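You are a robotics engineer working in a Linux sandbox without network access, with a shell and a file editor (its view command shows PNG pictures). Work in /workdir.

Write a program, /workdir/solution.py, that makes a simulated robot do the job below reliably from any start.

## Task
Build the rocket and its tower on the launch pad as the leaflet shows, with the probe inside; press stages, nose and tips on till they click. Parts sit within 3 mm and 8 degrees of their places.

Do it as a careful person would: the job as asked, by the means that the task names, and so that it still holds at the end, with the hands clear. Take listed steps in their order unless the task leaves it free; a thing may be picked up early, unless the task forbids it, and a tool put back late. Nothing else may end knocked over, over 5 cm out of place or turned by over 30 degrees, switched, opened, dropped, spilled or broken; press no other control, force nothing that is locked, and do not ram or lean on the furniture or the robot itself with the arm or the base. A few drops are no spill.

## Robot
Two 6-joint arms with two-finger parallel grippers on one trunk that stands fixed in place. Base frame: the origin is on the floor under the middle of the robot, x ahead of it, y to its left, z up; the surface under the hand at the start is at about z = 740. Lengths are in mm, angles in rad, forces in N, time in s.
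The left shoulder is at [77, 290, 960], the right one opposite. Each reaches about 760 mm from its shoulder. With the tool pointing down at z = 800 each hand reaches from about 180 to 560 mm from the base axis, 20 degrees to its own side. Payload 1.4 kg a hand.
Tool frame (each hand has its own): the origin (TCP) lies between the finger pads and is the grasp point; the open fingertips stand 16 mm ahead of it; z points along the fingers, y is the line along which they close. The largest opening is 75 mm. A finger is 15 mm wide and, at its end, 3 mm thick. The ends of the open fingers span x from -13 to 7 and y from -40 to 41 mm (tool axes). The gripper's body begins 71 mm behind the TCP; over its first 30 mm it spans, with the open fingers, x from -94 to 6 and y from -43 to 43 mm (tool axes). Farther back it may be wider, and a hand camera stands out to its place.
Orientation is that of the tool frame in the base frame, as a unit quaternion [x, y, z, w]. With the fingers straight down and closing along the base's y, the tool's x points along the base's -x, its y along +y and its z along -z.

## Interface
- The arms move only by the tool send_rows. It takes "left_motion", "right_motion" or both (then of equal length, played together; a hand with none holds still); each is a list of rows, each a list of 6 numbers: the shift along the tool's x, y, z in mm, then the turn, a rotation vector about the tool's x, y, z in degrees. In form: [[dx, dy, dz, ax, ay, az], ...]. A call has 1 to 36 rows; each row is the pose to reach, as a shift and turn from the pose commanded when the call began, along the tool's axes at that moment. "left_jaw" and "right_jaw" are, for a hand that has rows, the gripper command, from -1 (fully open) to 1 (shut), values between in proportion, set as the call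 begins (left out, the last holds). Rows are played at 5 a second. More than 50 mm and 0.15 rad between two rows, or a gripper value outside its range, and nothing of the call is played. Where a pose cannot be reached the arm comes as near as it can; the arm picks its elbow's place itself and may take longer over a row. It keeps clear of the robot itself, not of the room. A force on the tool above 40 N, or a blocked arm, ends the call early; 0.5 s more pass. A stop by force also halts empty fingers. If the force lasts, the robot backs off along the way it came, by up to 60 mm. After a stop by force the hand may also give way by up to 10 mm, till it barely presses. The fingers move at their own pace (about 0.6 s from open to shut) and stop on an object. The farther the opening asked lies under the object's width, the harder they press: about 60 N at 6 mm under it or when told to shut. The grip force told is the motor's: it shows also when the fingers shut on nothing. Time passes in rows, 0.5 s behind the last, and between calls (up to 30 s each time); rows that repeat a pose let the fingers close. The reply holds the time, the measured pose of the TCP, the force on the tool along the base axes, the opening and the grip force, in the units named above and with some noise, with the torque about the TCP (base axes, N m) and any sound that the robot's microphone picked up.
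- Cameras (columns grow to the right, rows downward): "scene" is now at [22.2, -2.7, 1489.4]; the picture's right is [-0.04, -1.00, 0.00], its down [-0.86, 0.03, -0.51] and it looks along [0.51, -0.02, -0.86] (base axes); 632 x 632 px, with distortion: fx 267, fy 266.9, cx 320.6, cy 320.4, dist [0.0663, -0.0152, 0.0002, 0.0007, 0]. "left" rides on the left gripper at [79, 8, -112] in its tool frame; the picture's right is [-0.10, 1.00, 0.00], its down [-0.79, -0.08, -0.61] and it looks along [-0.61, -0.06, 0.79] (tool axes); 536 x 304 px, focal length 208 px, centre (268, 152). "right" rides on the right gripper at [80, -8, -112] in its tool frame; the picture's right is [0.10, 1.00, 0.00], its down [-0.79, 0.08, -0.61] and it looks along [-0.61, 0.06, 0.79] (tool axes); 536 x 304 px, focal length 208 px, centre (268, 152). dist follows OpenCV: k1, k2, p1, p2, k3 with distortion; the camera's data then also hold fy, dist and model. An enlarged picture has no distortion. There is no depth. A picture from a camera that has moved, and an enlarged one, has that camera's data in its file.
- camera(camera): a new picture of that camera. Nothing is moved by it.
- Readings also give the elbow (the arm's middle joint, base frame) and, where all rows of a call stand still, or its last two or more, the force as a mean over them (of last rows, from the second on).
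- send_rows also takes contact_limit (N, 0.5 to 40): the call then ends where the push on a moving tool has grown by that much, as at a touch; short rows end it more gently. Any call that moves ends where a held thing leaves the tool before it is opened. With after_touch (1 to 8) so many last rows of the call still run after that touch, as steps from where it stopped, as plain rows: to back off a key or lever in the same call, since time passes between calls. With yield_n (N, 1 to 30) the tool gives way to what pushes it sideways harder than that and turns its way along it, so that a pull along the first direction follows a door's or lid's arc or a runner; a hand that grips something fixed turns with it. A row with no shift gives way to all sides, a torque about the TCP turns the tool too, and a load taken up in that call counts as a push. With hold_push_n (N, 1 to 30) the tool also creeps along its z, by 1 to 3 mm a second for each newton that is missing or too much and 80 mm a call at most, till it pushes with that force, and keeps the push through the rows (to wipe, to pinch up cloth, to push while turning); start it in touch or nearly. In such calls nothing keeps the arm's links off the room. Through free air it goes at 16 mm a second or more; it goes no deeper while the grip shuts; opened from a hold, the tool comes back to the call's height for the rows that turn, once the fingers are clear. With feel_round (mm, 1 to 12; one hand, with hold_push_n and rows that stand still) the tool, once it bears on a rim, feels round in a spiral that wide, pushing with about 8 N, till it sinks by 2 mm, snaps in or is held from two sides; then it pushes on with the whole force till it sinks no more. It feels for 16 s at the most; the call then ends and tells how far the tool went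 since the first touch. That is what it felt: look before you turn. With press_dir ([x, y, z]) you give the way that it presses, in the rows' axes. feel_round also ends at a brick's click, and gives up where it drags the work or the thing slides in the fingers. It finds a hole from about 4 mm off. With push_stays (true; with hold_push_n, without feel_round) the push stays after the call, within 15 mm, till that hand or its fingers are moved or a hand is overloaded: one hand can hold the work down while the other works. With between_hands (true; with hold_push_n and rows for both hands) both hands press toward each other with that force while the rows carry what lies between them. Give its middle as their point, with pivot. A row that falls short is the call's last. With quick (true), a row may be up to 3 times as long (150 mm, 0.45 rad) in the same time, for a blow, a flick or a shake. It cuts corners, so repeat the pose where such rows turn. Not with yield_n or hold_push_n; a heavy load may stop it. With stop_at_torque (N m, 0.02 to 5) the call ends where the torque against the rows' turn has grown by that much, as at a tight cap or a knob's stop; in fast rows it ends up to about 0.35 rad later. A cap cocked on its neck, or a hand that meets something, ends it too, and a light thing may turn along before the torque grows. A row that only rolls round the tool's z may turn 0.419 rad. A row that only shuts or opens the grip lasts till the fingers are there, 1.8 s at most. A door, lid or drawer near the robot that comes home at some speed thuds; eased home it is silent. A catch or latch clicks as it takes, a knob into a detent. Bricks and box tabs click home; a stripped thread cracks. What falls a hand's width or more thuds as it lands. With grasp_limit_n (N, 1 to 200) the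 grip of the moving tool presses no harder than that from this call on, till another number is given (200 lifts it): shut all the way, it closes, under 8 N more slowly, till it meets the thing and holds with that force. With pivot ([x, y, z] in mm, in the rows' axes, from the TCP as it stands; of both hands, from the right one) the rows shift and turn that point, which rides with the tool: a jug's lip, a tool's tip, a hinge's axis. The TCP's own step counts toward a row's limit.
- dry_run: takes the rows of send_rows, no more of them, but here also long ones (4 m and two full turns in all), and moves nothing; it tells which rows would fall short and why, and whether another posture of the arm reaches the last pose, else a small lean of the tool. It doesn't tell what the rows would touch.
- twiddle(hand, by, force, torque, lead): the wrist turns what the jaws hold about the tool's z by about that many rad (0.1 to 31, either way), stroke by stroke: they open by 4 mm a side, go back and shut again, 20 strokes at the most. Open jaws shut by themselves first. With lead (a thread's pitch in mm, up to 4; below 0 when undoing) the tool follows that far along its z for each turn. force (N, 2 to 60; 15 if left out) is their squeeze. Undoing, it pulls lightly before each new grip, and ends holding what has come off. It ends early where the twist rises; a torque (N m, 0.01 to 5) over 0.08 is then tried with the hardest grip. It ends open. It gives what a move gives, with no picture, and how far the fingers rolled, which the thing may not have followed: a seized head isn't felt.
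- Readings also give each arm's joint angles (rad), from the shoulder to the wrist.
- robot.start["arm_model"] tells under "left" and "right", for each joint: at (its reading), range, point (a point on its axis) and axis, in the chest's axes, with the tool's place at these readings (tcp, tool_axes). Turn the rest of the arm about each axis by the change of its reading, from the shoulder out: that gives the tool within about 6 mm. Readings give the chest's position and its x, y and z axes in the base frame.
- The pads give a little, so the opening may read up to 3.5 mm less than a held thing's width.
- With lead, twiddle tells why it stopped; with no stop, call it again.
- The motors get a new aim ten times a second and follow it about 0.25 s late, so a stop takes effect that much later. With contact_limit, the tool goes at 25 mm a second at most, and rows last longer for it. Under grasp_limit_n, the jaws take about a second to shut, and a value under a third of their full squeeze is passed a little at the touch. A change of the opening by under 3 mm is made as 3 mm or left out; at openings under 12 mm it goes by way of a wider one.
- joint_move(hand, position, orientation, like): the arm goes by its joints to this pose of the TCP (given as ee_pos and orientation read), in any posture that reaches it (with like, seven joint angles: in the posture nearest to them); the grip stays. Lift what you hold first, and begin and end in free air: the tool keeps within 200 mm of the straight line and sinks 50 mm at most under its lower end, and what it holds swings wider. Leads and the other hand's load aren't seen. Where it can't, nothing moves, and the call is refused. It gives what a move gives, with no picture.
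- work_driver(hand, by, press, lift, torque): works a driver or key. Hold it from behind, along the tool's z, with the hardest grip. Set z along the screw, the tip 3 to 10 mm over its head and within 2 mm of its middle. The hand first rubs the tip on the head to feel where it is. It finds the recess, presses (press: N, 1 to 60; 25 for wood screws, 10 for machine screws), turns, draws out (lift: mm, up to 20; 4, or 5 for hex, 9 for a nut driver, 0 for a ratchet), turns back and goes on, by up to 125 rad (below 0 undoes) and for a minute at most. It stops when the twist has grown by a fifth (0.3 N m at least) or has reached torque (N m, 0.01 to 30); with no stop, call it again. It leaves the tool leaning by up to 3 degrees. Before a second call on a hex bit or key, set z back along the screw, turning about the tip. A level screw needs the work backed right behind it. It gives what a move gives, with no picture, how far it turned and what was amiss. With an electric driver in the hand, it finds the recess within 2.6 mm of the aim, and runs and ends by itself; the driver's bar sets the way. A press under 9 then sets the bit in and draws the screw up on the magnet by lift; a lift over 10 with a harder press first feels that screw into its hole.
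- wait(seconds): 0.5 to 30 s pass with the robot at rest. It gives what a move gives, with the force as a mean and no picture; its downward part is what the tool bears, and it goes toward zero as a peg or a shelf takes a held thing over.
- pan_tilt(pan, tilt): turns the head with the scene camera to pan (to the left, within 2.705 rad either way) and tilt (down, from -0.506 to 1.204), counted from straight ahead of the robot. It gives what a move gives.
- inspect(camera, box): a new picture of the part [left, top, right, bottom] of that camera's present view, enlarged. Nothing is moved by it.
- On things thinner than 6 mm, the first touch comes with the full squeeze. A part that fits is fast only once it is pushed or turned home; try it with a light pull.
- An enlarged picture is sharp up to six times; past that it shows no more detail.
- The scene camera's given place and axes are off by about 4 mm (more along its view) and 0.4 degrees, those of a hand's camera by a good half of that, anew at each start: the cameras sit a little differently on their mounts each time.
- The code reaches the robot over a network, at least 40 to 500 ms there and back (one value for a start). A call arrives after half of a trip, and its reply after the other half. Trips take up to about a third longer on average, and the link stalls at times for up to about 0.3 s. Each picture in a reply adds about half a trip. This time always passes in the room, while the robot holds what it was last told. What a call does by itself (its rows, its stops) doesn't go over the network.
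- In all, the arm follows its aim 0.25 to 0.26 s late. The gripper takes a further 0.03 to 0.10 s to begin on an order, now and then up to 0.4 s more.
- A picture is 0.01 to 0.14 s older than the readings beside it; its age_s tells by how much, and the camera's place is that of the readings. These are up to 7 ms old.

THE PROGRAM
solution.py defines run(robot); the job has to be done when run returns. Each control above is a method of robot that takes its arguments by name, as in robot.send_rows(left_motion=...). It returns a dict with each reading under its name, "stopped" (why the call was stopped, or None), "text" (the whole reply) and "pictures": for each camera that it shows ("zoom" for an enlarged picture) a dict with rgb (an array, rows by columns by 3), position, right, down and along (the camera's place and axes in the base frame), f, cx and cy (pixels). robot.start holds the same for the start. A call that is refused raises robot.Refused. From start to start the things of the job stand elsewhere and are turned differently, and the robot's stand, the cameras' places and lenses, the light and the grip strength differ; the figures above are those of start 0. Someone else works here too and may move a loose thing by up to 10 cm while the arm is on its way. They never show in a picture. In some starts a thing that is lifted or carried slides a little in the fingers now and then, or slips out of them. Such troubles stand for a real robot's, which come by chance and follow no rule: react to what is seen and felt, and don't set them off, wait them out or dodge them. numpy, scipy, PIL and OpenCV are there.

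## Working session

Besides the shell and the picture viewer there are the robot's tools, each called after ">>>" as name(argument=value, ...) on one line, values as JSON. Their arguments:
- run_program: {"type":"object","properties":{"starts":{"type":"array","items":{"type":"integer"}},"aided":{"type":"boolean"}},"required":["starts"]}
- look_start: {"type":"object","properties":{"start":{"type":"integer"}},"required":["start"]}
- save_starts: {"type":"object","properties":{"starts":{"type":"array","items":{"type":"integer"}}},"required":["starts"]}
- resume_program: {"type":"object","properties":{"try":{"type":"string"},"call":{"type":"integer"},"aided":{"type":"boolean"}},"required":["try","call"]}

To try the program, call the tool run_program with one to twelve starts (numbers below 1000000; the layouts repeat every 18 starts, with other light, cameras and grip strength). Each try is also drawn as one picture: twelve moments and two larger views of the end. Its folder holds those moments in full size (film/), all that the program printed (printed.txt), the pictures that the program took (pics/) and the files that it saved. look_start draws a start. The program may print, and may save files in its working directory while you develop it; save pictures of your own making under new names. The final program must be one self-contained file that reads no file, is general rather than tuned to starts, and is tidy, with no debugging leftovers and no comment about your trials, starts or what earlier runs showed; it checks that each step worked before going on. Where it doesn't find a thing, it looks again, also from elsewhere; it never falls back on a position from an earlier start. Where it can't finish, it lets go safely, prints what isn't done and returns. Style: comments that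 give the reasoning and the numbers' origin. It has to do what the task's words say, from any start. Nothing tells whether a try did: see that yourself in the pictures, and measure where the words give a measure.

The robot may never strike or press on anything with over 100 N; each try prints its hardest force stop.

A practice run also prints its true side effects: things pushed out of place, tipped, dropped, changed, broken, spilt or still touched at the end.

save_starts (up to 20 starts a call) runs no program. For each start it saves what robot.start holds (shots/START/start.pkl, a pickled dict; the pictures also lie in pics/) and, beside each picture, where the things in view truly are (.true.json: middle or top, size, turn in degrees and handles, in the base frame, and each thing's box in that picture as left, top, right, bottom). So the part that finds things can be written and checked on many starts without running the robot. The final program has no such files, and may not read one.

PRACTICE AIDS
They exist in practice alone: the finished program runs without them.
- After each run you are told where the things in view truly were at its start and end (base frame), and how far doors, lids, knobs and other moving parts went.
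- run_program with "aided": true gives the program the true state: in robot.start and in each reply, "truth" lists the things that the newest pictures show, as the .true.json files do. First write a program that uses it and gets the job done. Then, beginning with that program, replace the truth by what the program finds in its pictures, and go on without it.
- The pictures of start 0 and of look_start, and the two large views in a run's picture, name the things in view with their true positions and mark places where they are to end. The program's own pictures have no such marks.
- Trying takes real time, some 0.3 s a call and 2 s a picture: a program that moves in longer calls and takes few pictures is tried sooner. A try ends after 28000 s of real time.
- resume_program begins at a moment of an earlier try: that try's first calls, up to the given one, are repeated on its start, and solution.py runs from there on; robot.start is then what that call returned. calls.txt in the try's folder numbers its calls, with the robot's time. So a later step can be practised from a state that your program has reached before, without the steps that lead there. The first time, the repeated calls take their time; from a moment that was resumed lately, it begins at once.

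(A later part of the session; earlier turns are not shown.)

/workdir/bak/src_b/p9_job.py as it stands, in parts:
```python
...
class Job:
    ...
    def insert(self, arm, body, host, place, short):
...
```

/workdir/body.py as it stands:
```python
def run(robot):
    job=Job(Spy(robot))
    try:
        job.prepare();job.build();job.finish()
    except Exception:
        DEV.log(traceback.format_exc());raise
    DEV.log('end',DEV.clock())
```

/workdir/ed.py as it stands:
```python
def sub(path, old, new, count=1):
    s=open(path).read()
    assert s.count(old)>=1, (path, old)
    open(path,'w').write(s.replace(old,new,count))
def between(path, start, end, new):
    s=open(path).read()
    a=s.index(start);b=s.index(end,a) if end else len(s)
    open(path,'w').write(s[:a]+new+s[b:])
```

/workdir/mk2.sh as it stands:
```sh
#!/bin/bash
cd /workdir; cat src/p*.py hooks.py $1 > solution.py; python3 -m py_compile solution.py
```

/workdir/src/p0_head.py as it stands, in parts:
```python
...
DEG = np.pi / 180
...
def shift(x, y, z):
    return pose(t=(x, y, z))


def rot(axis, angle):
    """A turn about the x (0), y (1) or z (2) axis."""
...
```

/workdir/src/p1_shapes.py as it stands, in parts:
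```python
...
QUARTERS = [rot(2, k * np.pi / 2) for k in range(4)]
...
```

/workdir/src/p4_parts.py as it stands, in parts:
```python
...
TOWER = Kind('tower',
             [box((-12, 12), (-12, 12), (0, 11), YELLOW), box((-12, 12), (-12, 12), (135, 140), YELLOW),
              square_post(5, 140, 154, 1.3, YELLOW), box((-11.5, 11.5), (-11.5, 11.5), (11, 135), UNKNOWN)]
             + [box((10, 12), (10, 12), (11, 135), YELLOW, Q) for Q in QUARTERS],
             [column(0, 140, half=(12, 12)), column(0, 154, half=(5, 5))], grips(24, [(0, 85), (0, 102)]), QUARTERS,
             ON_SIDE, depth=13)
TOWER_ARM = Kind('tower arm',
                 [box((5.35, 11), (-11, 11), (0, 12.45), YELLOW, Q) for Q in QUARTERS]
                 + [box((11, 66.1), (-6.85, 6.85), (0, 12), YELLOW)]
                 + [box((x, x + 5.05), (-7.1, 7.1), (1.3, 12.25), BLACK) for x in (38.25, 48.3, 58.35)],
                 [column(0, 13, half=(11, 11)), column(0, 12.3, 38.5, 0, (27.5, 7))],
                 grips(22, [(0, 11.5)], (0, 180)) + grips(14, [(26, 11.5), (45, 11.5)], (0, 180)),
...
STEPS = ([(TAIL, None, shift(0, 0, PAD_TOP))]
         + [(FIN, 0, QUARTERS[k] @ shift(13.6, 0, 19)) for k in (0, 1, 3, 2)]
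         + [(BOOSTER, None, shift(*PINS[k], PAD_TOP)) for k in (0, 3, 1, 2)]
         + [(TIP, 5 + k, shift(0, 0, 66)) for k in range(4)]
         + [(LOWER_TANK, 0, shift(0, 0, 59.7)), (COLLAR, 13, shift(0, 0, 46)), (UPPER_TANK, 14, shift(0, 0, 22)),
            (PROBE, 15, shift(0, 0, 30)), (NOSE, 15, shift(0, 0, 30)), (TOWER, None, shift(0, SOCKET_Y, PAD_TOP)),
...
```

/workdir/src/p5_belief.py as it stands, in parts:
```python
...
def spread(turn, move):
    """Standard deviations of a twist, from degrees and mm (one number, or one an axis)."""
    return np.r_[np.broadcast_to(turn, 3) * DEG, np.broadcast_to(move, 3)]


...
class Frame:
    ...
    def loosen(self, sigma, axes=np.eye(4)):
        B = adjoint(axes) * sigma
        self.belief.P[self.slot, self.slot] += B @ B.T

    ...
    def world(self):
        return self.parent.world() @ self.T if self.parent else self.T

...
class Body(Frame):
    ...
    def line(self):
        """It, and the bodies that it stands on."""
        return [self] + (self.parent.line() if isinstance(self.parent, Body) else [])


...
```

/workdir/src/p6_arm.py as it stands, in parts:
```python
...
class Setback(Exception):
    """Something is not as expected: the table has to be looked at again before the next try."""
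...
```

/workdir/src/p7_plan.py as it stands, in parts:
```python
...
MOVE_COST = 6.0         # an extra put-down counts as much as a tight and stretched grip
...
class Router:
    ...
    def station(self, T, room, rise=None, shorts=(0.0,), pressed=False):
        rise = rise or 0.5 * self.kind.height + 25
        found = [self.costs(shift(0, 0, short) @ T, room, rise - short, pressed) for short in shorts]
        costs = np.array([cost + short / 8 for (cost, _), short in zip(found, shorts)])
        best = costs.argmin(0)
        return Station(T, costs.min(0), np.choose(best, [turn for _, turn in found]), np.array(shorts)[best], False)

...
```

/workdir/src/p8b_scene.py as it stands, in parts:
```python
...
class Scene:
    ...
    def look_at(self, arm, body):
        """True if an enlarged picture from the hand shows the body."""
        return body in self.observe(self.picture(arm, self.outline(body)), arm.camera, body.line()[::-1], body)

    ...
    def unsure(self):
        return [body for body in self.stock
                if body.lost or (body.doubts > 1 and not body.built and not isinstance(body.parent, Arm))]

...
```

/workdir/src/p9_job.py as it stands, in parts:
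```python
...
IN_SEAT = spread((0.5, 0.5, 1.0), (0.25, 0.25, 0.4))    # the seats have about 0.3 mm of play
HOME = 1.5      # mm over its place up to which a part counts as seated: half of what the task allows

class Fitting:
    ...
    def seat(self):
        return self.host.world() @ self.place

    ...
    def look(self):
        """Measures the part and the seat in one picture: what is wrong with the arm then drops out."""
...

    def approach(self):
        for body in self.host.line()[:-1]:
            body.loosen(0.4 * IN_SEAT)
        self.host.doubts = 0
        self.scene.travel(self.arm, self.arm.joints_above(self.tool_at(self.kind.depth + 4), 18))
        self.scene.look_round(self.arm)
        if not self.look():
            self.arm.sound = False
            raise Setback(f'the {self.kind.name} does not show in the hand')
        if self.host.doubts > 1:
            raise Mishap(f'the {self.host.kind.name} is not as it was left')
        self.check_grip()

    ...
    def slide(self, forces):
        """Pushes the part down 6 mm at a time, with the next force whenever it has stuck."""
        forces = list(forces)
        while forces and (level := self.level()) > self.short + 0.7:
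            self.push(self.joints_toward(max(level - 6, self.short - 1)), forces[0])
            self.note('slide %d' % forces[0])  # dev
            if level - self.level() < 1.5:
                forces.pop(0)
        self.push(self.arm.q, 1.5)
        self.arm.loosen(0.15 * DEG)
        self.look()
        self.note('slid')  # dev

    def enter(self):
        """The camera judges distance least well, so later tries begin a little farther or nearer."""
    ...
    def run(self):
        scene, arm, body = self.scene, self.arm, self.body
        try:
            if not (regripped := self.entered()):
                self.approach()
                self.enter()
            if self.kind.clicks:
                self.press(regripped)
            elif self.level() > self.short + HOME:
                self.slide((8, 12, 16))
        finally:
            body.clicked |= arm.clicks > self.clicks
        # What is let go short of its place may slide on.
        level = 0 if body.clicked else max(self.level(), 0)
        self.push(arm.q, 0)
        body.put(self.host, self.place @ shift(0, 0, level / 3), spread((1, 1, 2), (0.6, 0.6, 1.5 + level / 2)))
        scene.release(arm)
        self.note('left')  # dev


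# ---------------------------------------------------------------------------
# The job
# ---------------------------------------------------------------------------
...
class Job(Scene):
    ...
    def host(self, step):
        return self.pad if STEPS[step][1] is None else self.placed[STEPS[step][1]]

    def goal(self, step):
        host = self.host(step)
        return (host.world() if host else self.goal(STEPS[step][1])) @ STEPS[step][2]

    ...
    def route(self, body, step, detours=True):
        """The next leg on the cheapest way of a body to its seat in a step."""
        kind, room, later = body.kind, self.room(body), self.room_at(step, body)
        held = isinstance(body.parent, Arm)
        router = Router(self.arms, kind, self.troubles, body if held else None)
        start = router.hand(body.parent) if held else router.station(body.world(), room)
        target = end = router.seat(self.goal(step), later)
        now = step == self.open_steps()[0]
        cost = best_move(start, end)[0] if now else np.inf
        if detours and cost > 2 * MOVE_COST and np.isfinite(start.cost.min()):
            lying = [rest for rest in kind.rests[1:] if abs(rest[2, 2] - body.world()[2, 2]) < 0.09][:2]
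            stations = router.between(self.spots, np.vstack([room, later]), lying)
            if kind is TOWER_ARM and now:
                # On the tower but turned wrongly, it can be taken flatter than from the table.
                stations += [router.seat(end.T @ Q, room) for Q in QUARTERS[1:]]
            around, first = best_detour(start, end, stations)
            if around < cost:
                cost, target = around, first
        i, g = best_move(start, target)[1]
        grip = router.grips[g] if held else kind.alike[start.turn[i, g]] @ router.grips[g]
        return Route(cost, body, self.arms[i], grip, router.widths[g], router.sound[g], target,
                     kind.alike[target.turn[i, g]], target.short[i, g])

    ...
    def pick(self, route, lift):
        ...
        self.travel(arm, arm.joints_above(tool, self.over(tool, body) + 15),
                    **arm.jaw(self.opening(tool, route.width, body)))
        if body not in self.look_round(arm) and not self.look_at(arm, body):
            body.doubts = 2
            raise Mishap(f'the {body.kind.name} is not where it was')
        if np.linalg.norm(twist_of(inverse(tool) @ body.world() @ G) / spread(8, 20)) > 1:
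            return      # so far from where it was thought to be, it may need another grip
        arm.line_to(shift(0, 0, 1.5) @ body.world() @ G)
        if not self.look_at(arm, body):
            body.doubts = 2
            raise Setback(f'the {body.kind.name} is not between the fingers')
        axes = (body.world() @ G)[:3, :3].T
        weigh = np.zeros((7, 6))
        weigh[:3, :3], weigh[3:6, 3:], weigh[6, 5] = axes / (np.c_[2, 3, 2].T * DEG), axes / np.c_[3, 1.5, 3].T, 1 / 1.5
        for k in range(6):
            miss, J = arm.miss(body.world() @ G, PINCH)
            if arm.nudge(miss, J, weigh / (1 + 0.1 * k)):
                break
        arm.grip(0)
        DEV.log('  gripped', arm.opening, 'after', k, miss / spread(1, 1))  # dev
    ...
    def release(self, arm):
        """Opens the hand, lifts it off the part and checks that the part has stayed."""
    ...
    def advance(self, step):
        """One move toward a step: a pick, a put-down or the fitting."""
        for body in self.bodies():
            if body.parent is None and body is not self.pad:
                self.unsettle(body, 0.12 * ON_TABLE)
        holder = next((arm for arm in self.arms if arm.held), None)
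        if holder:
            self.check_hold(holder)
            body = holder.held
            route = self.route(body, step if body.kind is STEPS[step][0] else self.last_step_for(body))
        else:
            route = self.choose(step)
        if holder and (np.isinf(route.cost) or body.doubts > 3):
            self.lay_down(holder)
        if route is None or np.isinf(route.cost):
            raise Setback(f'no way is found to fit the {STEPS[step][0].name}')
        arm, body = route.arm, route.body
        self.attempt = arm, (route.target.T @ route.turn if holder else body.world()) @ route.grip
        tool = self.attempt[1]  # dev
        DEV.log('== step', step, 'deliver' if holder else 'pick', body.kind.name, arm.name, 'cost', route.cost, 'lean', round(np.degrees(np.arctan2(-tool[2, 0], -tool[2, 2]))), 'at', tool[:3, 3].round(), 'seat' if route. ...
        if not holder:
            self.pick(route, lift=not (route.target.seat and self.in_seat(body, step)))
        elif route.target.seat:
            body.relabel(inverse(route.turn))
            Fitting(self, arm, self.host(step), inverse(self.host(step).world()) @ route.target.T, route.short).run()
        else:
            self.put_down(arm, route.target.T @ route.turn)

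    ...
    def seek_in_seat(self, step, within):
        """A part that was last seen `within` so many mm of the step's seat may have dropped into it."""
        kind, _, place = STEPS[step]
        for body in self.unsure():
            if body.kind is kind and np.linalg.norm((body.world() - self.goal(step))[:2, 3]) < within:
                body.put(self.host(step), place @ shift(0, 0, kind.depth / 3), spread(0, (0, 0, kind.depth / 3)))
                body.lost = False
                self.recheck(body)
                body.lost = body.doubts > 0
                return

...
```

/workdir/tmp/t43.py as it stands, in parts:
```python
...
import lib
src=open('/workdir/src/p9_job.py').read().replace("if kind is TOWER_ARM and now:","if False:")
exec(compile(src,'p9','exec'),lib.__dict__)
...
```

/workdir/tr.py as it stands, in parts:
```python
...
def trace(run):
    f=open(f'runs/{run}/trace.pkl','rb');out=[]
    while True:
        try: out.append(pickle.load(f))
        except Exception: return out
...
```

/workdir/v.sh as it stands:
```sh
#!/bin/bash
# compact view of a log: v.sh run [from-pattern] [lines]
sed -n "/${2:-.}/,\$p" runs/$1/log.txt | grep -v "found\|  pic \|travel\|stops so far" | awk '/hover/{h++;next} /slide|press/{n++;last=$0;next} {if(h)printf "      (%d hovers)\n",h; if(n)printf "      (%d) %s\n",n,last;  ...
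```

```bash
cd /workdir && cat src/p5_belief.py
```

```text
# ---------------------------------------------------------------------------
# What is known: one Kalman filter holds the errors of the arms, of the cameras and of all poses,
# so that each picture improves both the things in it and the arm that carries the camera.
# ---------------------------------------------------------------------------

def spread(turn, move):
    """Standard deviations of a twist, from degrees and mm (one number, or one an axis)."""
    return np.r_[np.broadcast_to(turn, 3) * DEG, np.broadcast_to(move, 3)]


class Belief:
    SIZE = 300      # six numbers for each frame and 25 for each arm, with room to spare

    def __init__(self):
        self.P = np.zeros((self.SIZE, self.SIZE))
        self.members, self.used = [], 0

    def enrol(self, member, count):
        self.members.append(member)
        self.used += count
        return slice(self.used - count, self.used)

    def reset(self, slot, covariance):
        self.P[slot], self.P[:, slot] = 0, 0
        self.P[slot, slot] = covariance

    def update(self, A, information, pull):
        """Takes in a measurement of A x, given in information form about the present values."""
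        PA = self.P @ A.T
        damping = np.linalg.inv(np.eye(len(A)) + information @ A @ PA)
        step = PA @ damping @ pull
        self.P -= PA @ damping @ information @ PA.T
        self.P = (self.P + self.P.T) / 2
        for member in self.members:
            member.correct(step[member.slot])


class Frame:
    """An estimated pose T in a parent frame (None: the base). Its error is a twist in itself."""

    def __init__(self, belief, parent, T, sigma):
        self.belief, self.slot = belief, belief.enrol(self, 6)
        self.put(parent, T, sigma)

    def put(self, parent, T, sigma, axes=np.eye(4)):
        """Starts afresh; `sigma` holds along `axes`, a pose in this frame."""
        self.parent, self.T = parent, T
        self.belief.reset(self.slot, 0)
        self.loosen(sigma, axes)

    def loosen(self, sigma, axes=np.eye(4)):
        B = adjoint(axes) * sigma
        self.belief.P[self.slot, self.slot] += B @ B.T

    def settle(self, T, sigma):
        """Takes it as known, to `sigma`, that the pose is T."""
        A = np.eye(Belief.SIZE)[self.slot]
        self.belief.update(A, np.diag(sigma ** -2), twist_of(inverse(self.T) @ T) / sigma ** 2)

    def correct(self, step):
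        self.T = self.T @ small_pose(step)

    def world(self):
        return self.parent.world() @ self.T if self.parent else self.T

    def jacobian(self):
        """This frame's twist in the base frame for each error in the filter."""
        J = self.parent.jacobian() if self.parent else np.zeros((6, Belief.SIZE))
        J[:, self.slot] += adjoint(self.world())
        return J


class Body(Frame):
    """A thing on the table, in the rack, in a hand or on the rocket."""

    def __init__(self, belief, kind, parent=None, T=np.eye(4), sigma=np.zeros(6)):
        self.kind = kind
        self.built = False          # has it been put in its place, and checked there?
        self.clicked = False
        self.lost = parent is None
        self.doubts = 0             # pictures in a row that should have shown it and did not
        super().__init__(belief, parent, T, sigma)

    def relabel(self, turn):
        """Turns its frame by one of the turns after which it is the same."""
        self.T, A, P = self.T @ turn, adjoint(inverse(turn)), self.belief.P
        P[self.slot] = A @ P[self.slot]
        P[:, self.slot] = P[:, self.slot] @ A.T

    def line(self):
        """It, and the bodies that it stands on."""
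        return [self] + (self.parent.line() if isinstance(self.parent, Body) else [])


class Fit:
    """Moves some things as one, by a twist in the frame `pivot`, till their edges lie on those in
    a picture. `prior` is the twist's covariance. `share` is the part of the edges that is met."""

    FEWEST = 12     # edge points under which a picture tells nothing

    def __init__(self, picture, camera, things, moving, pivot, prior, rng):
        self.picture, self.camera, self.things, self.moving, self.pivot = picture, camera, things, moving, pivot
        self.twist, self.information = np.zeros(6), np.zeros((6, 6))
        self.share = self.count = 0
        values, vectors = np.linalg.eigh(prior)
        self.root = vectors * np.sqrt(np.maximum(values, 1e-14))    # twist = root @ (unit normal numbers)
        self.normal_twist = np.zeros(6)
        edges = self.edges(3.0)
        if edges is not None and self.blur(edges) > 1.5:
            self.search(rng)
            edges = self.edges(3.0)
        if edges is not None:
            self.refine(edges)

    def poses(self):
        M = self.pivot @ small_pose(self.twist) @ inverse(self.pivot)
        return [M @ T if i in self.moving else T for i, (_, T) in enumerate(self.things)]

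    def edges(self, spacing):
        things = [(shape, T) for (shape, _), T in zip(self.things, self.poses())]
        edges = Edges(self.picture, self.camera, things, self.moving, spacing)
        return edges if len(edges.pixel) >= self.FEWEST * 3 / spacing else None

    def slopes(self, edges):
        return edges.jacobian() @ adjoint(inverse(self.camera) @ self.pivot) @ self.root

    def blur(self, edges):
        """How far (px) the edges may be off."""
        return np.sqrt((self.slopes(edges) ** 2).sum(1).mean())

    def search(self, rng):
        """Draws poses from the prior, then ever closer round the best ones."""
        edges = self.edges(5.0)
        if edges is None:
            return
        edges.keep(rng.permutation(len(edges.pixel))[:160])
        local = apply(inverse(self.pivot) @ self.camera, edges.seen)
        to_camera = inverse(self.camera) @ self.pivot
        blur, scale, best = self.blur(edges), 1.3, np.zeros((1, 6))
        while True:
            draws = np.vstack([best, best[rng.integers(len(best), size=900)] + scale * rng.standard_normal((900, 6))])
            twists = draws @ self.root.T
            moved = local @ Rotation.from_rotvec(twists[:, :3]).as_matrix().transpose(0, 2, 1) + twists[:, None, 3:]
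            pixels = self.picture.pixels(apply(to_camera, moved)).transpose(1, 0, 2)
            score = edges.score(pixels, max(1.0, 0.3 * scale * blur)) - 0.004 * (draws ** 2).sum(1)
            best = draws[np.argsort(-score)[:12]]
            if scale * blur < 2.5:
                break
            scale *= 0.5
        self.normal_twist = best[0]
        self.twist = self.root @ self.normal_twist

    def refine(self, edges):
        for reach in (4, 3, 2, 2):
            edges.place(self.camera, self.poses())
            offset, strength = edges.match(reach)
            noise = max(0.45, reach / 4)
            # Neighbouring points share their errors: four of them count as one.
            weight = strength * (strength > 0.1) / (1 + (offset / noise) ** 2) ** 2 / noise ** 2 / 4
            J = edges.jacobian() @ adjoint(inverse(self.camera) @ self.pivot)
            # Blur lets a whole outline swell or shrink by half a pixel: a thin part's width tells nothing of its distance.
            swell = weight * edges.outward
            weighted = J.T * weight - np.outer(J.T @ swell, swell) / (swell @ edges.outward + 1 / 0.5 ** 2)
            self.information = weighted @ J
            self.pull = weighted @ offset + self.information @ self.twist
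            self.normal_twist = np.linalg.solve(np.eye(6) + self.root.T @ self.information @ self.root,
                                                self.root.T @ self.pull)
            self.twist = self.root @ self.normal_twist
        self.share = np.average((strength > self.picture.faintest) & (np.abs(offset) < 1.3), weights=edges.clear)
        self.count = len(offset)
        self.surprise = np.linalg.norm(self.normal_twist)

    def measurement(self, floor):
        """Information and pull, allowing for an error of `floor` in the shape itself."""
        damping = np.linalg.inv(np.eye(6) + self.information * floor ** 2)
        return damping @ self.information, damping @ self.pull
```

```bash
cd /workdir && cat > tmp/t44.py <<'EOF'
import pickle,sys,numpy as np
def load(run):
    f=open(f'/workdir/runs/{run}/trace.pkl','rb');out=[]
    while True:
        try: out.append(pickle.load(f))
        except EOFError: return out
if __name__=='__main__':
    tr=load(sys.argv[1]);last={}
    for n,name,k,r,e in tr:
        for t in r.get('truth',[]): last[t['name']]=(n,t)
    for k,(n,t) in last.items(): print(n,{a:b for a,b in t.items() if a in('name','centre','tilt','yaw','turn','middle')})
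    print(t)
EOF
python3 tmp/t44.py 026_start7; cat runs/026_start7/printed.txt | tail -5
```

```text
741 {'name': 'rocket tail', 'centre': [410.0, -69.0, 787.0], 'yaw': -180.0, 'tilt': 0}
741 {'name': 'rocket fin', 'centre': [447.0, -69.0, 791.0], 'yaw': 0.0, 'tilt': 2}
741 {'name': 'space probe', 'centre': [410.0, -69.0, 926.0], 'yaw': -2.0, 'tilt': 0}
741 {'name': 'side booster', 'centre': [444.0, -36.0, 790.0], 'yaw': 79.0, 'tilt': 0}
741 {'name': 'launch tower', 'centre': [410.0, 19.0, 830.0], 'yaw': 179.0, 'tilt': 2}
741 {'name': 'tower arm', 'centre': [409.0, -10.0, 898.0], 'yaw': -91.0, 'tilt': 6}
741 {'name': 'lower tank', 'centre': [410.0, -69.0, 840.0], 'yaw': 32.0, 'tilt': 0}
741 {'name': 'tapered collar', 'centre': [410.0, -69.0, 874.0], 'yaw': 143.0, 'tilt': 0}
741 {'name': 'upper tank', 'centre': [410.0, -69.0, 899.0], 'yaw': 34.0, 'tilt': 0}
741 {'name': 'nose cone', 'centre': [410.0, -69.0, 939.0], 'yaw': 169.0, 'tilt': 0}
{'name': 'nose cone', 'centre': [410.0, -69.0, 939.0], 'size': [40.0, 40.0, 57.0], 'yaw': 169.0, 'tilt': 0, 'foot_top_z': [910.0, 967.0]}
Setback: the left arm was stopped on its way
The rocket and its tower are built.
```

```bash
cd /workdir && cat > tmp/t45.py <<'EOF'
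import sys;sys.path.insert(0,'/workdir/tmp')
from t44 import load
for run in sys.argv[1:]:
    tr=load(run);last={}
    print(run)
    for n,name,k,r,e in tr:
        for t in r.get('truth',[]):
            if 'tower' in t['name']:
                s=(t['centre'],t['yaw'],t['tilt'],t['foot_top_z'])
                if last.get(t['name'])!=s and t['centre'][2]>800 and n>len(tr)-(200 if run[-1]=='5' else 70): print(n,t['name'],*s)
                last[t['name']]=s
EOF
python3 tmp/t45.py 026_start7 | tail -32; python3 - <<'EOF'
import json
d=json.load(open('/workdir/shots/7/pics/000_scene.true.json')) if __import__('os').path.exists('/workdir/shots/7/pics/000_scene.true.json') else None
import glob
print(glob.glob('/workdir/shots/7/*')+glob.glob('/workdir/shots/7/pics/*'))
if d: print([ (t['name'],t.get('centre'),t.get('size')) for t in (d if isinstance(d,list) else d.get('things',[]))])
EOF
```

```text
026_start7
687 launch tower [484.0, 162.0, 817.0] -118.0 0 [740.0, 894.0]
688 launch tower [487.0, 161.0, 845.0] -118.0 1 [767.0, 922.0]
690 launch tower [412.0, 23.0, 862.0] 180.0 1 [785.0, 940.0]
693 launch tower [412.0, 23.0, 847.0] 180.0 1 [770.0, 924.0]
695 launch tower [411.0, 21.0, 847.0] 178.0 0 [770.0, 924.0]
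696 launch tower [411.0, 20.0, 847.0] 178.0 0 [770.0, 924.0]
697 launch tower [412.0, 22.0, 847.0] 179.0 1 [770.0, 924.0]
698 launch tower [412.0, 21.0, 847.0] 179.0 1 [770.0, 924.0]
699 launch tower [411.0, 21.0, 847.0] 178.0 1 [770.0, 924.0]
701 launch tower [410.0, 21.0, 841.0] 178.0 1 [764.0, 918.0]
702 launch tower [410.0, 20.0, 834.0] 178.0 1 [757.0, 911.0]
703 launch tower [410.0, 20.0, 830.0] 178.0 0 [753.0, 907.0]
707 launch tower [410.0, 21.0, 830.0] 178.0 0 [753.0, 907.0]
719 tower arm [410.0, -4.0, 933.0] -90.0 0 [926.0, 939.0]
722 tower arm [408.0, -5.0, 917.0] -90.0 0 [911.0, 924.0]
724 tower arm [410.0, -7.0, 917.0] -90.0 1 [910.0, 924.0]
725 tower arm [413.0, -5.0, 917.0] -91.0 1 [910.0, 923.0]
726 tower arm [411.0, -5.0, 919.0] -91.0 1 [912.0, 925.0]
727 tower arm [411.0, -6.0, 919.0] -90.0 1 [912.0, 925.0]
728 tower arm [411.0, -6.0, 918.0] -90.0 1 [912.0, 925.0]
731 tower arm [410.0, -7.0, 908.0] -90.0 1 [901.0, 915.0]
732 launch tower [409.0, 19.0, 830.0] 179.0 2 [753.0, 908.0]
732 tower arm [407.0, -10.0, 902.0] -90.0 2 [894.0, 909.0]
733 launch tower [410.0, 20.0, 830.0] 179.0 1 [753.0, 907.0]
733 tower arm [409.0, -9.0, 901.0] -90.0 1 [893.0, 908.0]
734 tower arm [409.0, -8.0, 901.0] -90.0 1 [893.0, 908.0]
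737 launch tower [410.0, 19.0, 830.0] 179.0 2 [753.0, 908.0]
737 tower arm [409.0, -10.0, 898.0] -91.0 6 [887.0, 908.0]
['/workdir/shots/7/start.pkl', '/workdir/shots/7/pics', '/workdir/shots/7/pics/000_scene.png', '/workdir/shots/7/pics/000_left.json', '/workdir/shots/7/pics/000_left.png', '/workdir/shots/7/pics/000_scene.json', '/workdir/shots/7/pics/000_scene.true.json', '/workdir/shots/7/pics/000_right.true.json', '/workdir/shots/7/pics/000_right.png', '/workdir/shots/7/pics/000_left.true.json', '/workdir/shots/7/pics/000_right.json']
[('rocket tail', [307.0, 127.0, 774.0], [48.0, 48.0, 68.0]), ('rocket fin', [214.0, 12.0, 766.0], [46.0, 8.0, 40.0]), ('rocket fin', [234.0, -18.0, 766.0], [46.0, 8.0, 40.0]), ('rocket fin', [254.0, -48.0, 766.0], [46.0, 8.0, 40.0]), ('rocket fin', [273.0, -78.0, 766.0], [46.0, 8.0, 40.0]), ('space probe', [534.0, 118.0, 755.0], [22.0, 22.0, 31.0]), ('side booster', [363.0, -201.0, 777.0], [24.0, 24.0, 74.0]), ('side booster', [453.0, -246.0, 777.0], [24.0, 24.0, 74.0]), ('side booster', [206.0, -229.0, 777.0], [24.0, 24.0, 74.0]), ('side booster', [524.0, -148.0, 777.0], [24.0, 24.0, 74.0]), ('launch tower', [484.0, 162.0, 817.0], [24.0, 24.0, 154.0]), ('tower arm', [525.0, -350.0, 746.0], [77.0, 22.0, 13.0]), ('lower tank', [401.0, 115.0, 767.0], [48.0, 48.0, 55.0]), ('tapered collar', [520.0, 283.0, 755.0], [48.0, 48.0, 31.0]), ('upper tank', [261.0, 321.0, 759.0], [40.0, 40.0, 38.0]), ('nose cone', [535.0, -54.0, 758.0], [40.0, 40.0, 57.0])]
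```

```bash
cd /workdir && cat > tmp/e.py <<'EOF'
import sys;sys.path.insert(0,'/workdir')
from ed import *
J='/workdir/src/p9_job.py'
sub(J,"""HOME = 1.5 ""","""SWAY = spread((2.5, 2.5, 0.5), 0.2)     # the tower is loose in its socket, and leans toward its arm by up to 5 degrees
HOME = 1.5 """)
sub(J,"""    def approach(self):
        for body in self.host.line()[:-1]:
            body.loosen(0.4 * IN_SEAT)
        self.host.doubts = 0
""","""    def unsettle_host(self):
        for body in self.host.line()[:-1]:
            body.loosen(SWAY if body.kind is TOWER else 0.4 * IN_SEAT)

    def approach(self):
        self.unsettle_host()
        self.host.doubts = 0
""")
sub(J,"""        self.arm.loosen(0.15 * DEG)
        self.look()
""","""        self.arm.loosen(0.15 * DEG)
        if self.host.kind is TOWER:
            self.host.loosen(0.5 * SWAY)
        self.look()
""")
sub(J,"""spread((1, 1, 2), (0.6, 0.6, 1.5 + level / 2)))
        scene.release(arm)
""","""spread((1, 1, 2), (0.6, 0.6, 1.5 + level / 2)))
        if body.kind is TOWER_ARM:
            # Its hub is loose on the post, and its weight tips it by 4 degrees about the hub's edge.
            body.T = body.T @ shift(11, 0, 0) @ rot(1, 3 * DEG) @ shift(-11, 0, 0)
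            self.host.loosen(SWAY)
        scene.release(arm)
""")
sub(J,"""                stations += [router.seat(end.T @ Q, room) for Q in QUARTERS[1:]]
""","""                turned = [router.seat(end.T @ Q, room) for Q in QUARTERS[1:]]
                stations += [station._replace(cost=station.cost + MOVE_COST) for station in turned]
""")
sub(J,"""        if not self.look_at(arm, body):
            body.doubts = 2
            raise Setback(f'the {body.kind.name} is not between the fingers')
""","""        if not self.look_at(arm, body) and body.doubts:
            body.doubts = 2
            raise Setback(f'the {body.kind.name} is not between the fingers')
""")
sub(J,"""        kind, _, place = STEPS[step]
        for body in self.unsure():
            if body.kind is kind and np.linalg.norm((body.world() - self.goal(step))[:2, 3]) < within:
""","""        kind, _, place = STEPS[step]
        for body in self.unsure():
            if body.kind is kind and np.linalg.norm((body.world() - self.goal(step))[:2, 3]) < within:
                if kind is TOWER_ARM:
                    place = min((place @ Q for Q in QUARTERS), key=lambda T: np.linalg.norm(self.host(step).world() @ T - body.world()))
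""")
sub(J,"""        if route is None or np.isinf(route.cost):
            raise Setback(""","""        if route is None or np.isinf(route.cost):
            self.moves[step] += 4       # so that this is tried a few times only
            raise Setback(""")
EOF
python3 tmp/e.py && cat t38.py && (OMP_NUM_THREADS=1 timeout 500 python3 t38.py 026_start7 026_start5 028_start2 2>&1 | tail -30)
```

```text
# layouts for offline planning from run tiles
from lib import *
R=Assembly([(RACK.shape,np.eye(4))]+[(FIN.shape,T) for T in RACK_SLOTS]);R.name='rack'
ALL=[PAD,R,TOWER,TAIL,LOWER_TANK,NOSE,UPPER_TANK,COLLAR,TOWER_ARM,PROBE]+4*[BOOSTER,TIP]
for run in sys.argv[1:]:
    i=int(run.split('start')[1])%18;tiles=[Picture(t) for t in pickle.load(open(f'runs/{run}/tiles.pkl','rb'))];t=time.time()
    S=Survey(table_plan(tiles,tiles[0].given),np.random.default_rng(0));F=S.find(ALL);C=S.clutter()
    miss=list(ALL);[miss.remove(k) for k,_ in F]
    print(run,len(F),[k.name for k in miss],len(C),len(S.spots()),round(time.time()-t),'least',min(S.notes,key=lambda n:n[1]),flush=True)
    if not miss: pickle.dump(([(k.name,T) for k,T in F],C,S.spots()),open(f'tiles/found{i}.pkl','wb'))
026_start7 18 [] 43 1827 29 least (np.float64(0.6322597115339633), np.float64(0.7371357398114202))
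026_start5 18 [] 12 1450 19 least (np.float64(0.7912958318536932), np.float64(0.662491146981184))
028_start2 18 [] 14 1507 23 least (np.float64(0.5936902727399553), np.float64(0.7466255376286574))
```

```bash
cd /workdir && ./mk2.sh body.py
```

```text
(no output)
```

>>> run_program(starts=[36,38,41,47,49,53], aided=true)

```text
start 36: the program ran to its end; ended at 1159 s after 698 calls; force stops 0; side effects: none; picture: runs/029_start36/film.png
truly, at the start (base frame, mm): rocket tail middle [321.0, 264.0, 774.0], turned -50.0 degrees; rocket fin middle [381.0, 17.0, 766.0], turned -15.0 degrees; rocket fin middle [372.0, -18.0, 766.0], turned -15.0 degrees; rocket fin middle [363.0, -53.0, 766.0], turned -15.0 degrees; rocket fin middle [354.0, -88.0, 766.0], turned -15.0 degrees; space probe middle [571.0, 192.0, 755.0], turned 36.0 degrees; side booster middle [638.0, -51.0, 777.0], turned 109.0 degrees; side booster middle [394.0, -323.0, 777.0], turned -126.0 degrees; side booster middle [360.0, -242.0, 777.0], turned 161.0 degrees; side booster middle [346.0, -148.0, 777.0], turned -145.0 degrees; launch tower middle [558.0, 149.0, 817.0], turned -85.0 degrees; tower arm middle [683.0, 4.0, 746.0], turned 11.0 degrees; lower tank middle [483.0, 416.0, 767.0], turned 57.0 degrees; tapered collar middle [440.0, 100.0, 755.0], turned -103.0 degrees; upper tank middle [342.0, 87.0, 759.0], turned -152.0 degrees; nose cone middle [682.0, 130.0, 758.0], turned -60.0 degrees
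truly, at the end (base frame, mm): rocket tail middle [510.0, -69.0, 787.0], turned 0.0 degrees; rocket fin middle [474.0, -69.0, 791.0], turned 180.0 degrees; rocket fin middle [511.0, -33.0, 791.0], turned 90.0 degrees; space probe middle [510.0, -69.0, 926.0], turned -5.0 degrees; side booster middle [544.0, -35.0, 790.0], turned -157.0 degrees; side booster middle [544.0, -102.0, 790.0], turned 141.0 degrees; side booster middle [477.0, -102.0, 790.0], turned 119.0 degrees; side booster middle [477.0, -35.0, 790.0], turned -125.0 degrees; launch tower middle [525.0, 296.0, 817.0], turned -91.0 degrees; tower arm middle [473.0, 233.0, 746.0], turned 30.0 degrees; lower tank middle [510.0, -69.0, 840.0], turned -31.0 degrees; tapered collar middle [510.0, -69.0, 874.0], turned -90.0 degrees; upper tank middle [510.0, -69.0, 899.0], turned 177.0 degrees; nose cone middle [707.0, 116.0, 758.0], turned -37.0 degrees; booster tip middle [477.0, -35.0, 833.0], turned 137.0 degrees; booster tip middle [477.0, -102.0, 833.0], turned 63.0 degrees
Setback: the left arm did not get where it was sent
Setback: the left arm did not get where it was sent
Setback: the nose is not between the fingers
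Setback: no way is found to fit the nose
Setback: no way is found to fit the nose
Setback: no way is found to fit the nose
Setback: no way is found to fit the nose
Not done: nose, tower, tower arm

start 38: the program ran to its end; ended at 1474 s after 825 calls; force stops 0; side effects: none; picture: runs/029_start38/film.png
truly, at the start (base frame, mm): rocket tail middle [414.0, 274.0, 774.0], turned -117.0 degrees; rocket fin middle [388.0, 50.0, 766.0], turned 5.0 degrees; rocket fin middle [391.0, 14.0, 766.0], turned 5.0 degrees; rocket fin middle [395.0, -22.0, 766.0], turned 5.0 degrees; rocket fin middle [398.0, -58.0, 766.0], turned 5.0 degrees; space probe middle [571.0, 379.0, 755.0], turned -130.0 degrees; side booster middle [442.0, 187.0, 777.0], turned -172.0 degrees; side booster middle [478.0, -358.0, 777.0], turned -128.0 degrees; side booster middle [629.0, -155.0, 777.0], turned 139.0 degrees; side booster middle [439.0, -185.0, 777.0], turned 38.0 degrees; launch tower middle [604.0, 164.0, 817.0], turned -110.0 degrees; tower arm middle [514.0, -181.0, 746.0], turned -143.0 degrees; lower tank middle [579.0, 248.0, 767.0], turned 119.0 degrees; tapered collar middle [372.0, 355.0, 755.0], turned 100.0 degrees; upper tank middle [373.0, 174.0, 759.0], turned 162.0 degrees; nose cone middle [629.0, 362.0, 758.0], turned -114.0 degrees
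truly, at the end (base frame, mm): rocket tail middle [560.0, -19.0, 787.0], turned -91.0 degrees; rocket fin middle [560.0, 17.0, 791.0], turned 89.0 degrees; rocket fin middle [524.0, -18.0, 791.0], turned 179.0 degrees; rocket fin middle [559.0, -55.0, 791.0], turned -91.0 degrees; side booster middle [527.0, 14.0, 790.0], turned 170.0 degrees; side booster middle [594.0, 14.0, 790.0], turned -77.0 degrees; side booster middle [527.0, -52.0, 790.0], turned 158.0 degrees; side booster middle [593.0, -52.0, 790.0], turned 47.0 degrees; launch tower middle [560.0, 69.0, 830.0], turned -91.0 degrees; tower arm middle [560.0, 40.0, 898.0], turned -91.0 degrees; lower tank middle [560.0, -19.0, 840.0], turned 161.0 degrees; tapered collar middle [560.0, -19.0, 874.0], turned 151.0 degrees; upper tank middle [560.0, -19.0, 899.0], turned 160.0 degrees; nose cone middle [560.0, -19.0, 939.0], turned -169.0 degrees; booster tip middle [593.0, 14.0, 834.0], turned 112.0 degrees; booster tip middle [593.0, -52.0, 833.0], turned -96.0 degrees
Setback: the tower arm has slipped out
Setback: the tower arm is not in the hand
The rocket and its tower are built.

start 41: the program ran to its end; ended at 1331 s after 794 calls; force stops 1, the hardest at 40 N; side effects: none; picture: runs/029_start41/film.png
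truly, at the start (base frame, mm): rocket tail middle [683.0, -109.0, 774.0], turned 178.0 degrees; rocket fin middle [381.0, -34.0, 766.0], turned 0.0 degrees; rocket fin middle [381.0, -70.0, 766.0], turned 0.0 degrees; rocket fin middle [381.0, -106.0, 766.0], turned 0.0 degrees; rocket fin middle [381.0, -142.0, 766.0], turned 0.0 degrees; space probe middle [452.0, 137.0, 755.0], turned -102.0 degrees; side booster middle [430.0, -370.0, 777.0], turned -134.0 degrees; side booster middle [411.0, -434.0, 777.0], turned 132.0 degrees; side booster middle [647.0, -247.0, 777.0], turned -112.0 degrees; launch tower middle [631.0, 95.0, 817.0], turned -73.0 degrees; tower arm middle [495.0, -320.0, 746.0], turned -7.0 degrees; lower tank middle [568.0, 262.0, 767.0], turned 72.0 degrees; tapered collar middle [555.0, 60.0, 755.0], turned 1.0 degrees; upper tank middle [458.0, 57.0, 759.0], turned 10.0 degrees; nose cone middle [398.0, 223.0, 758.0], turned -156.0 degrees; booster tip middle [409.0, -253.0, 754.0], turned -68.0 degrees
truly, at the end (base frame, mm): rocket tail middle [560.0, -119.0, 787.0], turned 180.0 degrees; rocket fin middle [560.0, -83.0, 791.0], turned 90.0 degrees; rocket fin middle [524.0, -119.0, 791.0], turned 180.0 degrees; side booster middle [593.0, -86.0, 790.0], turned -59.0 degrees; side booster middle [594.0, -152.0, 790.0], turned 141.0 degrees; side booster middle [527.0, -152.0, 790.0], turned 33.0 degrees; side booster middle [527.0, -86.0, 790.0], turned -135.0 degrees; launch tower middle [560.0, -29.0, 830.0], turned -90.0 degrees; tower arm middle [566.0, 148.0, 750.0], turned -25.0 degrees; lower tank middle [560.0, -119.0, 840.0], turned 40.0 degrees; tapered collar middle [560.0, -119.0, 874.0], turned 23.0 degrees; upper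 tank middle [560.0, -119.0, 899.0], turned -34.0 degrees; nose cone middle [560.0, -119.0, 939.0], turned 142.0 degrees; booster tip middle [527.0, -152.0, 833.0], turned 35.0 degrees; booster tip middle [594.0, -153.0, 834.0], turned 84.0 degrees; booster tip middle [527.0, -86.0, 833.0], turned 102.0 degrees
Setback: the tip is not where it was
Setback: the tower arm does not go in
Setback: the tower arm has been laid down unseen
Setback: no way is found to fit the tower arm
Setback: no way is found to fit the tower arm
Setback: no way is found to fit the tower arm
Not done: tower arm

start 47: the program ran to its end; ended at 1721 s after 959 calls; force stops 0; side effects: none; picture: runs/029_start47/film.png
truly, at the start (base frame, mm): rocket tail middle [341.0, 137.0, 774.0], turned -121.0 degrees; rocket fin middle [361.0, -20.0, 766.0], turned 14.0 degrees; rocket fin middle [370.0, -55.0, 766.0], turned 14.0 degrees; rocket fin middle [379.0, -90.0, 766.0], turned 14.0 degrees; rocket fin middle [388.0, -125.0, 766.0], turned 14.0 degrees; space probe middle [626.0, 148.0, 755.0], turned 153.0 degrees; side booster middle [471.0, -394.0, 777.0], turned -119.0 degrees; side booster middle [359.0, -316.0, 777.0], turned -101.0 degrees; side booster middle [679.0, 21.0, 777.0], turned 73.0 degrees; side booster middle [550.0, -323.0, 777.0], turned 125.0 degrees; launch tower middle [656.0, 204.0, 817.0], turned -111.0 degrees; tower arm middle [632.0, -181.0, 746.0], turned -66.0 degrees; lower tank middle [521.0, 370.0, 767.0], turned 17.0 degrees; tapered collar middle [464.0, 137.0, 755.0], turned -81.0 degrees; upper tank middle [462.0, 282.0, 759.0], turned -66.0 degrees; nose cone middle [651.0, 301.0, 758.0], turned -35.0 degrees
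truly, at the end (base frame, mm): rocket tail middle [560.0, -19.0, 787.0], turned -180.0 degrees; rocket fin middle [560.0, 17.0, 791.0], turned 90.0 degrees; rocket fin middle [524.0, -20.0, 791.0], turned -180.0 degrees; rocket fin middle [560.0, -56.0, 791.0], turned -90.0 degrees; side booster middle [594.0, -52.0, 790.0], turned -142.0 degrees; side booster middle [527.0, 14.0, 790.0], turned -42.0 degrees; side booster middle [527.0, -52.0, 790.0], turned 54.0 degrees; side booster middle [593.0, 14.0, 790.0], turned -167.0 degrees; launch tower middle [560.0, 69.0, 830.0], turned -90.0 degrees; tower arm middle [561.0, 39.0, 898.0], turned -90.0 degrees; lower tank middle [560.0, -19.0, 840.0], turned 6.0 degrees; tapered collar middle [560.0, -19.0, 874.0], turned -91.0 degrees; upper tank middle [560.0, -19.0, 899.0], turned -57.0 degrees; nose cone middle [560.0, -19.0, 939.0], turned 88.0 degrees; booster tip middle [593.0, 14.0, 833.0], turned 147.0 degrees; booster tip middle [527.0, -52.0, 833.0], turned -158.0 degrees
Setback: the right arm did not get where it was sent
Setback: the tower arm has been laid down unseen
Setback: the left arm did not get where it was sent
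The rocket and its tower are built.

start 49: the program ran to its end; ended at 1367 s after 816 calls; force stops 0; side effects: none; picture: runs/029_start49/film.png
truly, at the start (base frame, mm): rocket tail middle [570.0, 344.0, 774.0], turned -101.0 degrees; rocket fin middle [436.0, 158.0, 766.0], turned -1.0 degrees; rocket fin middle [435.0, 122.0, 766.0], turned -1.0 degrees; rocket fin middle [434.0, 86.0, 766.0], turned -1.0 degrees; rocket fin middle [433.0, 50.0, 766.0], turned -1.0 degrees; space probe middle [383.0, 263.0, 755.0], turned -5.0 degrees; side booster middle [506.0, 210.0, 777.0], turned -43.0 degrees; side booster middle [402.0, -1.0, 777.0], turned -103.0 degrees; side booster middle [579.0, -208.0, 777.0], turned 98.0 degrees; side booster middle [690.0, -45.0, 777.0], turned -73.0 degrees; launch tower middle [687.0, 201.0, 817.0], turned -68.0 degrees; tower arm middle [612.0, -86.0, 746.0], turned 174.0 degrees; lower tank middle [415.0, 468.0, 767.0], turned 87.0 degrees; tapered collar middle [332.0, 366.0, 755.0], turned -138.0 degrees; upper tank middle [489.0, 288.0, 759.0], turned -42.0 degrees; nose cone middle [690.0, 341.0, 758.0], turned 83.0 degrees
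truly, at the end (base frame, mm): rocket tail middle [561.0, 31.0, 787.0], turned 180.0 degrees; rocket fin middle [560.0, -5.0, 791.0], turned -90.0 degrees; rocket fin middle [561.0, 67.0, 791.0], turned 90.0 degrees; rocket fin middle [524.0, 31.0, 791.0], turned 180.0 degrees; side booster middle [593.0, -2.0, 790.0], turned -82.0 degrees; side booster middle [593.0, 64.0, 790.0], turned -135.0 degrees; side booster middle [527.0, 64.0, 790.0], turned 85.0 degrees; side booster middle [527.0, -2.0, 790.0], turned -73.0 degrees; launch tower middle [560.0, 121.0, 830.0], turned -90.0 degrees; tower arm middle [560.0, 93.0, 898.0], turned -90.0 degrees; lower tank middle [561.0, 31.0, 840.0], turned 19.0 degrees; tapered collar middle [561.0, 31.0, 874.0], turned 103.0 degrees; upper tank middle [561.0, 31.0, 899.0], turned -62.0 degrees; nose cone middle [561.0, 31.0, 939.0], turned -29.0 degrees; booster tip middle [527.0, -2.0, 833.0], turned -47.0 degrees; booster tip middle [593.0, -2.0, 833.0], turned 108.0 degrees
The rocket and its tower are built.

start 53: the program ran to its end; ended at 1811 s after 838 calls; force stops 0; side effects: none; picture: runs/029_start53/film.png
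truly, at the start (base frame, mm): rocket tail middle [491.0, 234.0, 774.0], turned -70.0 degrees; rocket fin middle [417.0, 113.0, 766.0], turned 2.0 degrees; rocket fin middle [419.0, 77.0, 766.0], turned 2.0 degrees; rocket fin middle [420.0, 41.0, 766.0], turned 2.0 degrees; rocket fin middle [421.0, 5.0, 766.0], turned 2.0 degrees; space probe middle [609.0, 323.0, 755.0], turned -19.0 degrees; side booster middle [361.0, 233.0, 777.0], turned -9.0 degrees; side booster middle [646.0, -273.0, 777.0], turned -26.0 degrees; side booster middle [379.0, -79.0, 777.0], turned -31.0 degrees; side booster middle [732.0, -44.0, 777.0], turned 90.0 degrees; launch tower middle [580.0, 207.0, 817.0], turned -114.0 degrees; tower arm middle [551.0, -124.0, 746.0], turned 155.0 degrees; lower tank middle [482.0, 458.0, 767.0], turned 15.0 degrees; tapered collar middle [351.0, 435.0, 755.0], turned -102.0 degrees; upper tank middle [399.0, 323.0, 759.0], turned -117.0 degrees; nose cone middle [687.0, 202.0, 758.0], turned 16.0 degrees
truly, at the end (base frame, mm): rocket tail middle [560.0, 31.0, 787.0], turned -90.0 degrees; rocket fin middle [560.0, 67.0, 791.0], turned 90.0 degrees; rocket fin middle [560.0, -6.0, 791.0], turned -90.0 degrees; rocket fin middle [524.0, 31.0, 791.0], turned 180.0 degrees; side booster middle [527.0, 64.0, 790.0], turned -124.0 degrees; side booster middle [593.0, 64.0, 790.0], turned 5.0 degrees; side booster middle [593.0, -2.0, 790.0], turned -21.0 degrees; side booster middle [527.0, -2.0, 790.0], turned 100.0 degrees; launch tower middle [561.0, 119.0, 830.0], turned -90.0 degrees; tower arm middle [560.0, 90.0, 898.0], turned -90.0 degrees; lower tank middle [560.0, 31.0, 840.0], turned -3.0 degrees; tapered collar middle [560.0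, 31.0, 874.0], turned -84.0 degrees; upper tank middle [560.0, 31.0, 899.0], turned 134.0 degrees; nose cone middle [560.0, 31.0, 939.0], turned -66.0 degrees; booster tip middle [593.0, -3.0, 833.0], turned -48.0 degrees; booster tip middle [593.0, 64.0, 833.0], turned -88.0 degrees
The rocket and its tower are built.
```

```bash
cd /workdir; grep -n "SETBACK\|##" runs/029_start36/log.txt | cut -c1-220; ./v.sh 029_start36 "== step 16 deliver" 40
```

```text
888:!! SETBACK the left arm did not get where it was sent
901:!! SETBACK the left arm did not get where it was sent
912:!! SETBACK the nose is not between the fingers
918:!! SETBACK no way is found to fit the nose
919:!! SETBACK no way is found to fit the nose
920:!! SETBACK no way is found to fit the nose
921:!! SETBACK no way is found to fit the nose
== step 16 deliver probe left cost 1.69 lean 37 at [509. -65. 938.] seat short 0 t 1273 call 647
 (5 hovers)
 landed [-0.29 -0.31 6.73] [ 0.2 0.82 -1.6 ] F [1.5, -1.3, 0.8]
 (1) slide 4 [-0.39 -0.8 -0.04] [ 0.31 0.93 -1.63] F [0.8, 0.3, 4.2]
 slid [ 0.5 -0.38 0.41] [ 0.23 0.88 -1.58] F [-0.2, 0.2, 1.9]
 left [0.05 0.03 0.36] [-0.36 0.1 0.02] F [1.9, -1.7, 1.0]
== step 17 pick nose left cost 22.9 lean -3 at [687. 147. 769.] table short 0.0 t 1305 call 663
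!! SETBACK the left arm did not get where it was sent
== step 17 pick nose left cost 26.2 lean 5 at [687. 149. 769.] table short 0.0 t 1318 call 669
 slid nose 0.06 0.97 [-0.2 8.8 2.51 -4.7 8.9 2.57]
== step 17 pick nose left cost 18.4 lean -28 at [692. 139. 770.] seat short 0 t 1327 call 672
!! SETBACK the left arm did not get where it was sent
== step 17 pick nose left cost 21.98 lean 36 at [692. 138. 770.] table short 0.0 t 1339 call 678
 slid nose 0.1 0.94 [ 5.79 -0.1 1.6 -0.94 10.25 0.54]
!! SETBACK the nose is not between the fingers
end 1371
```

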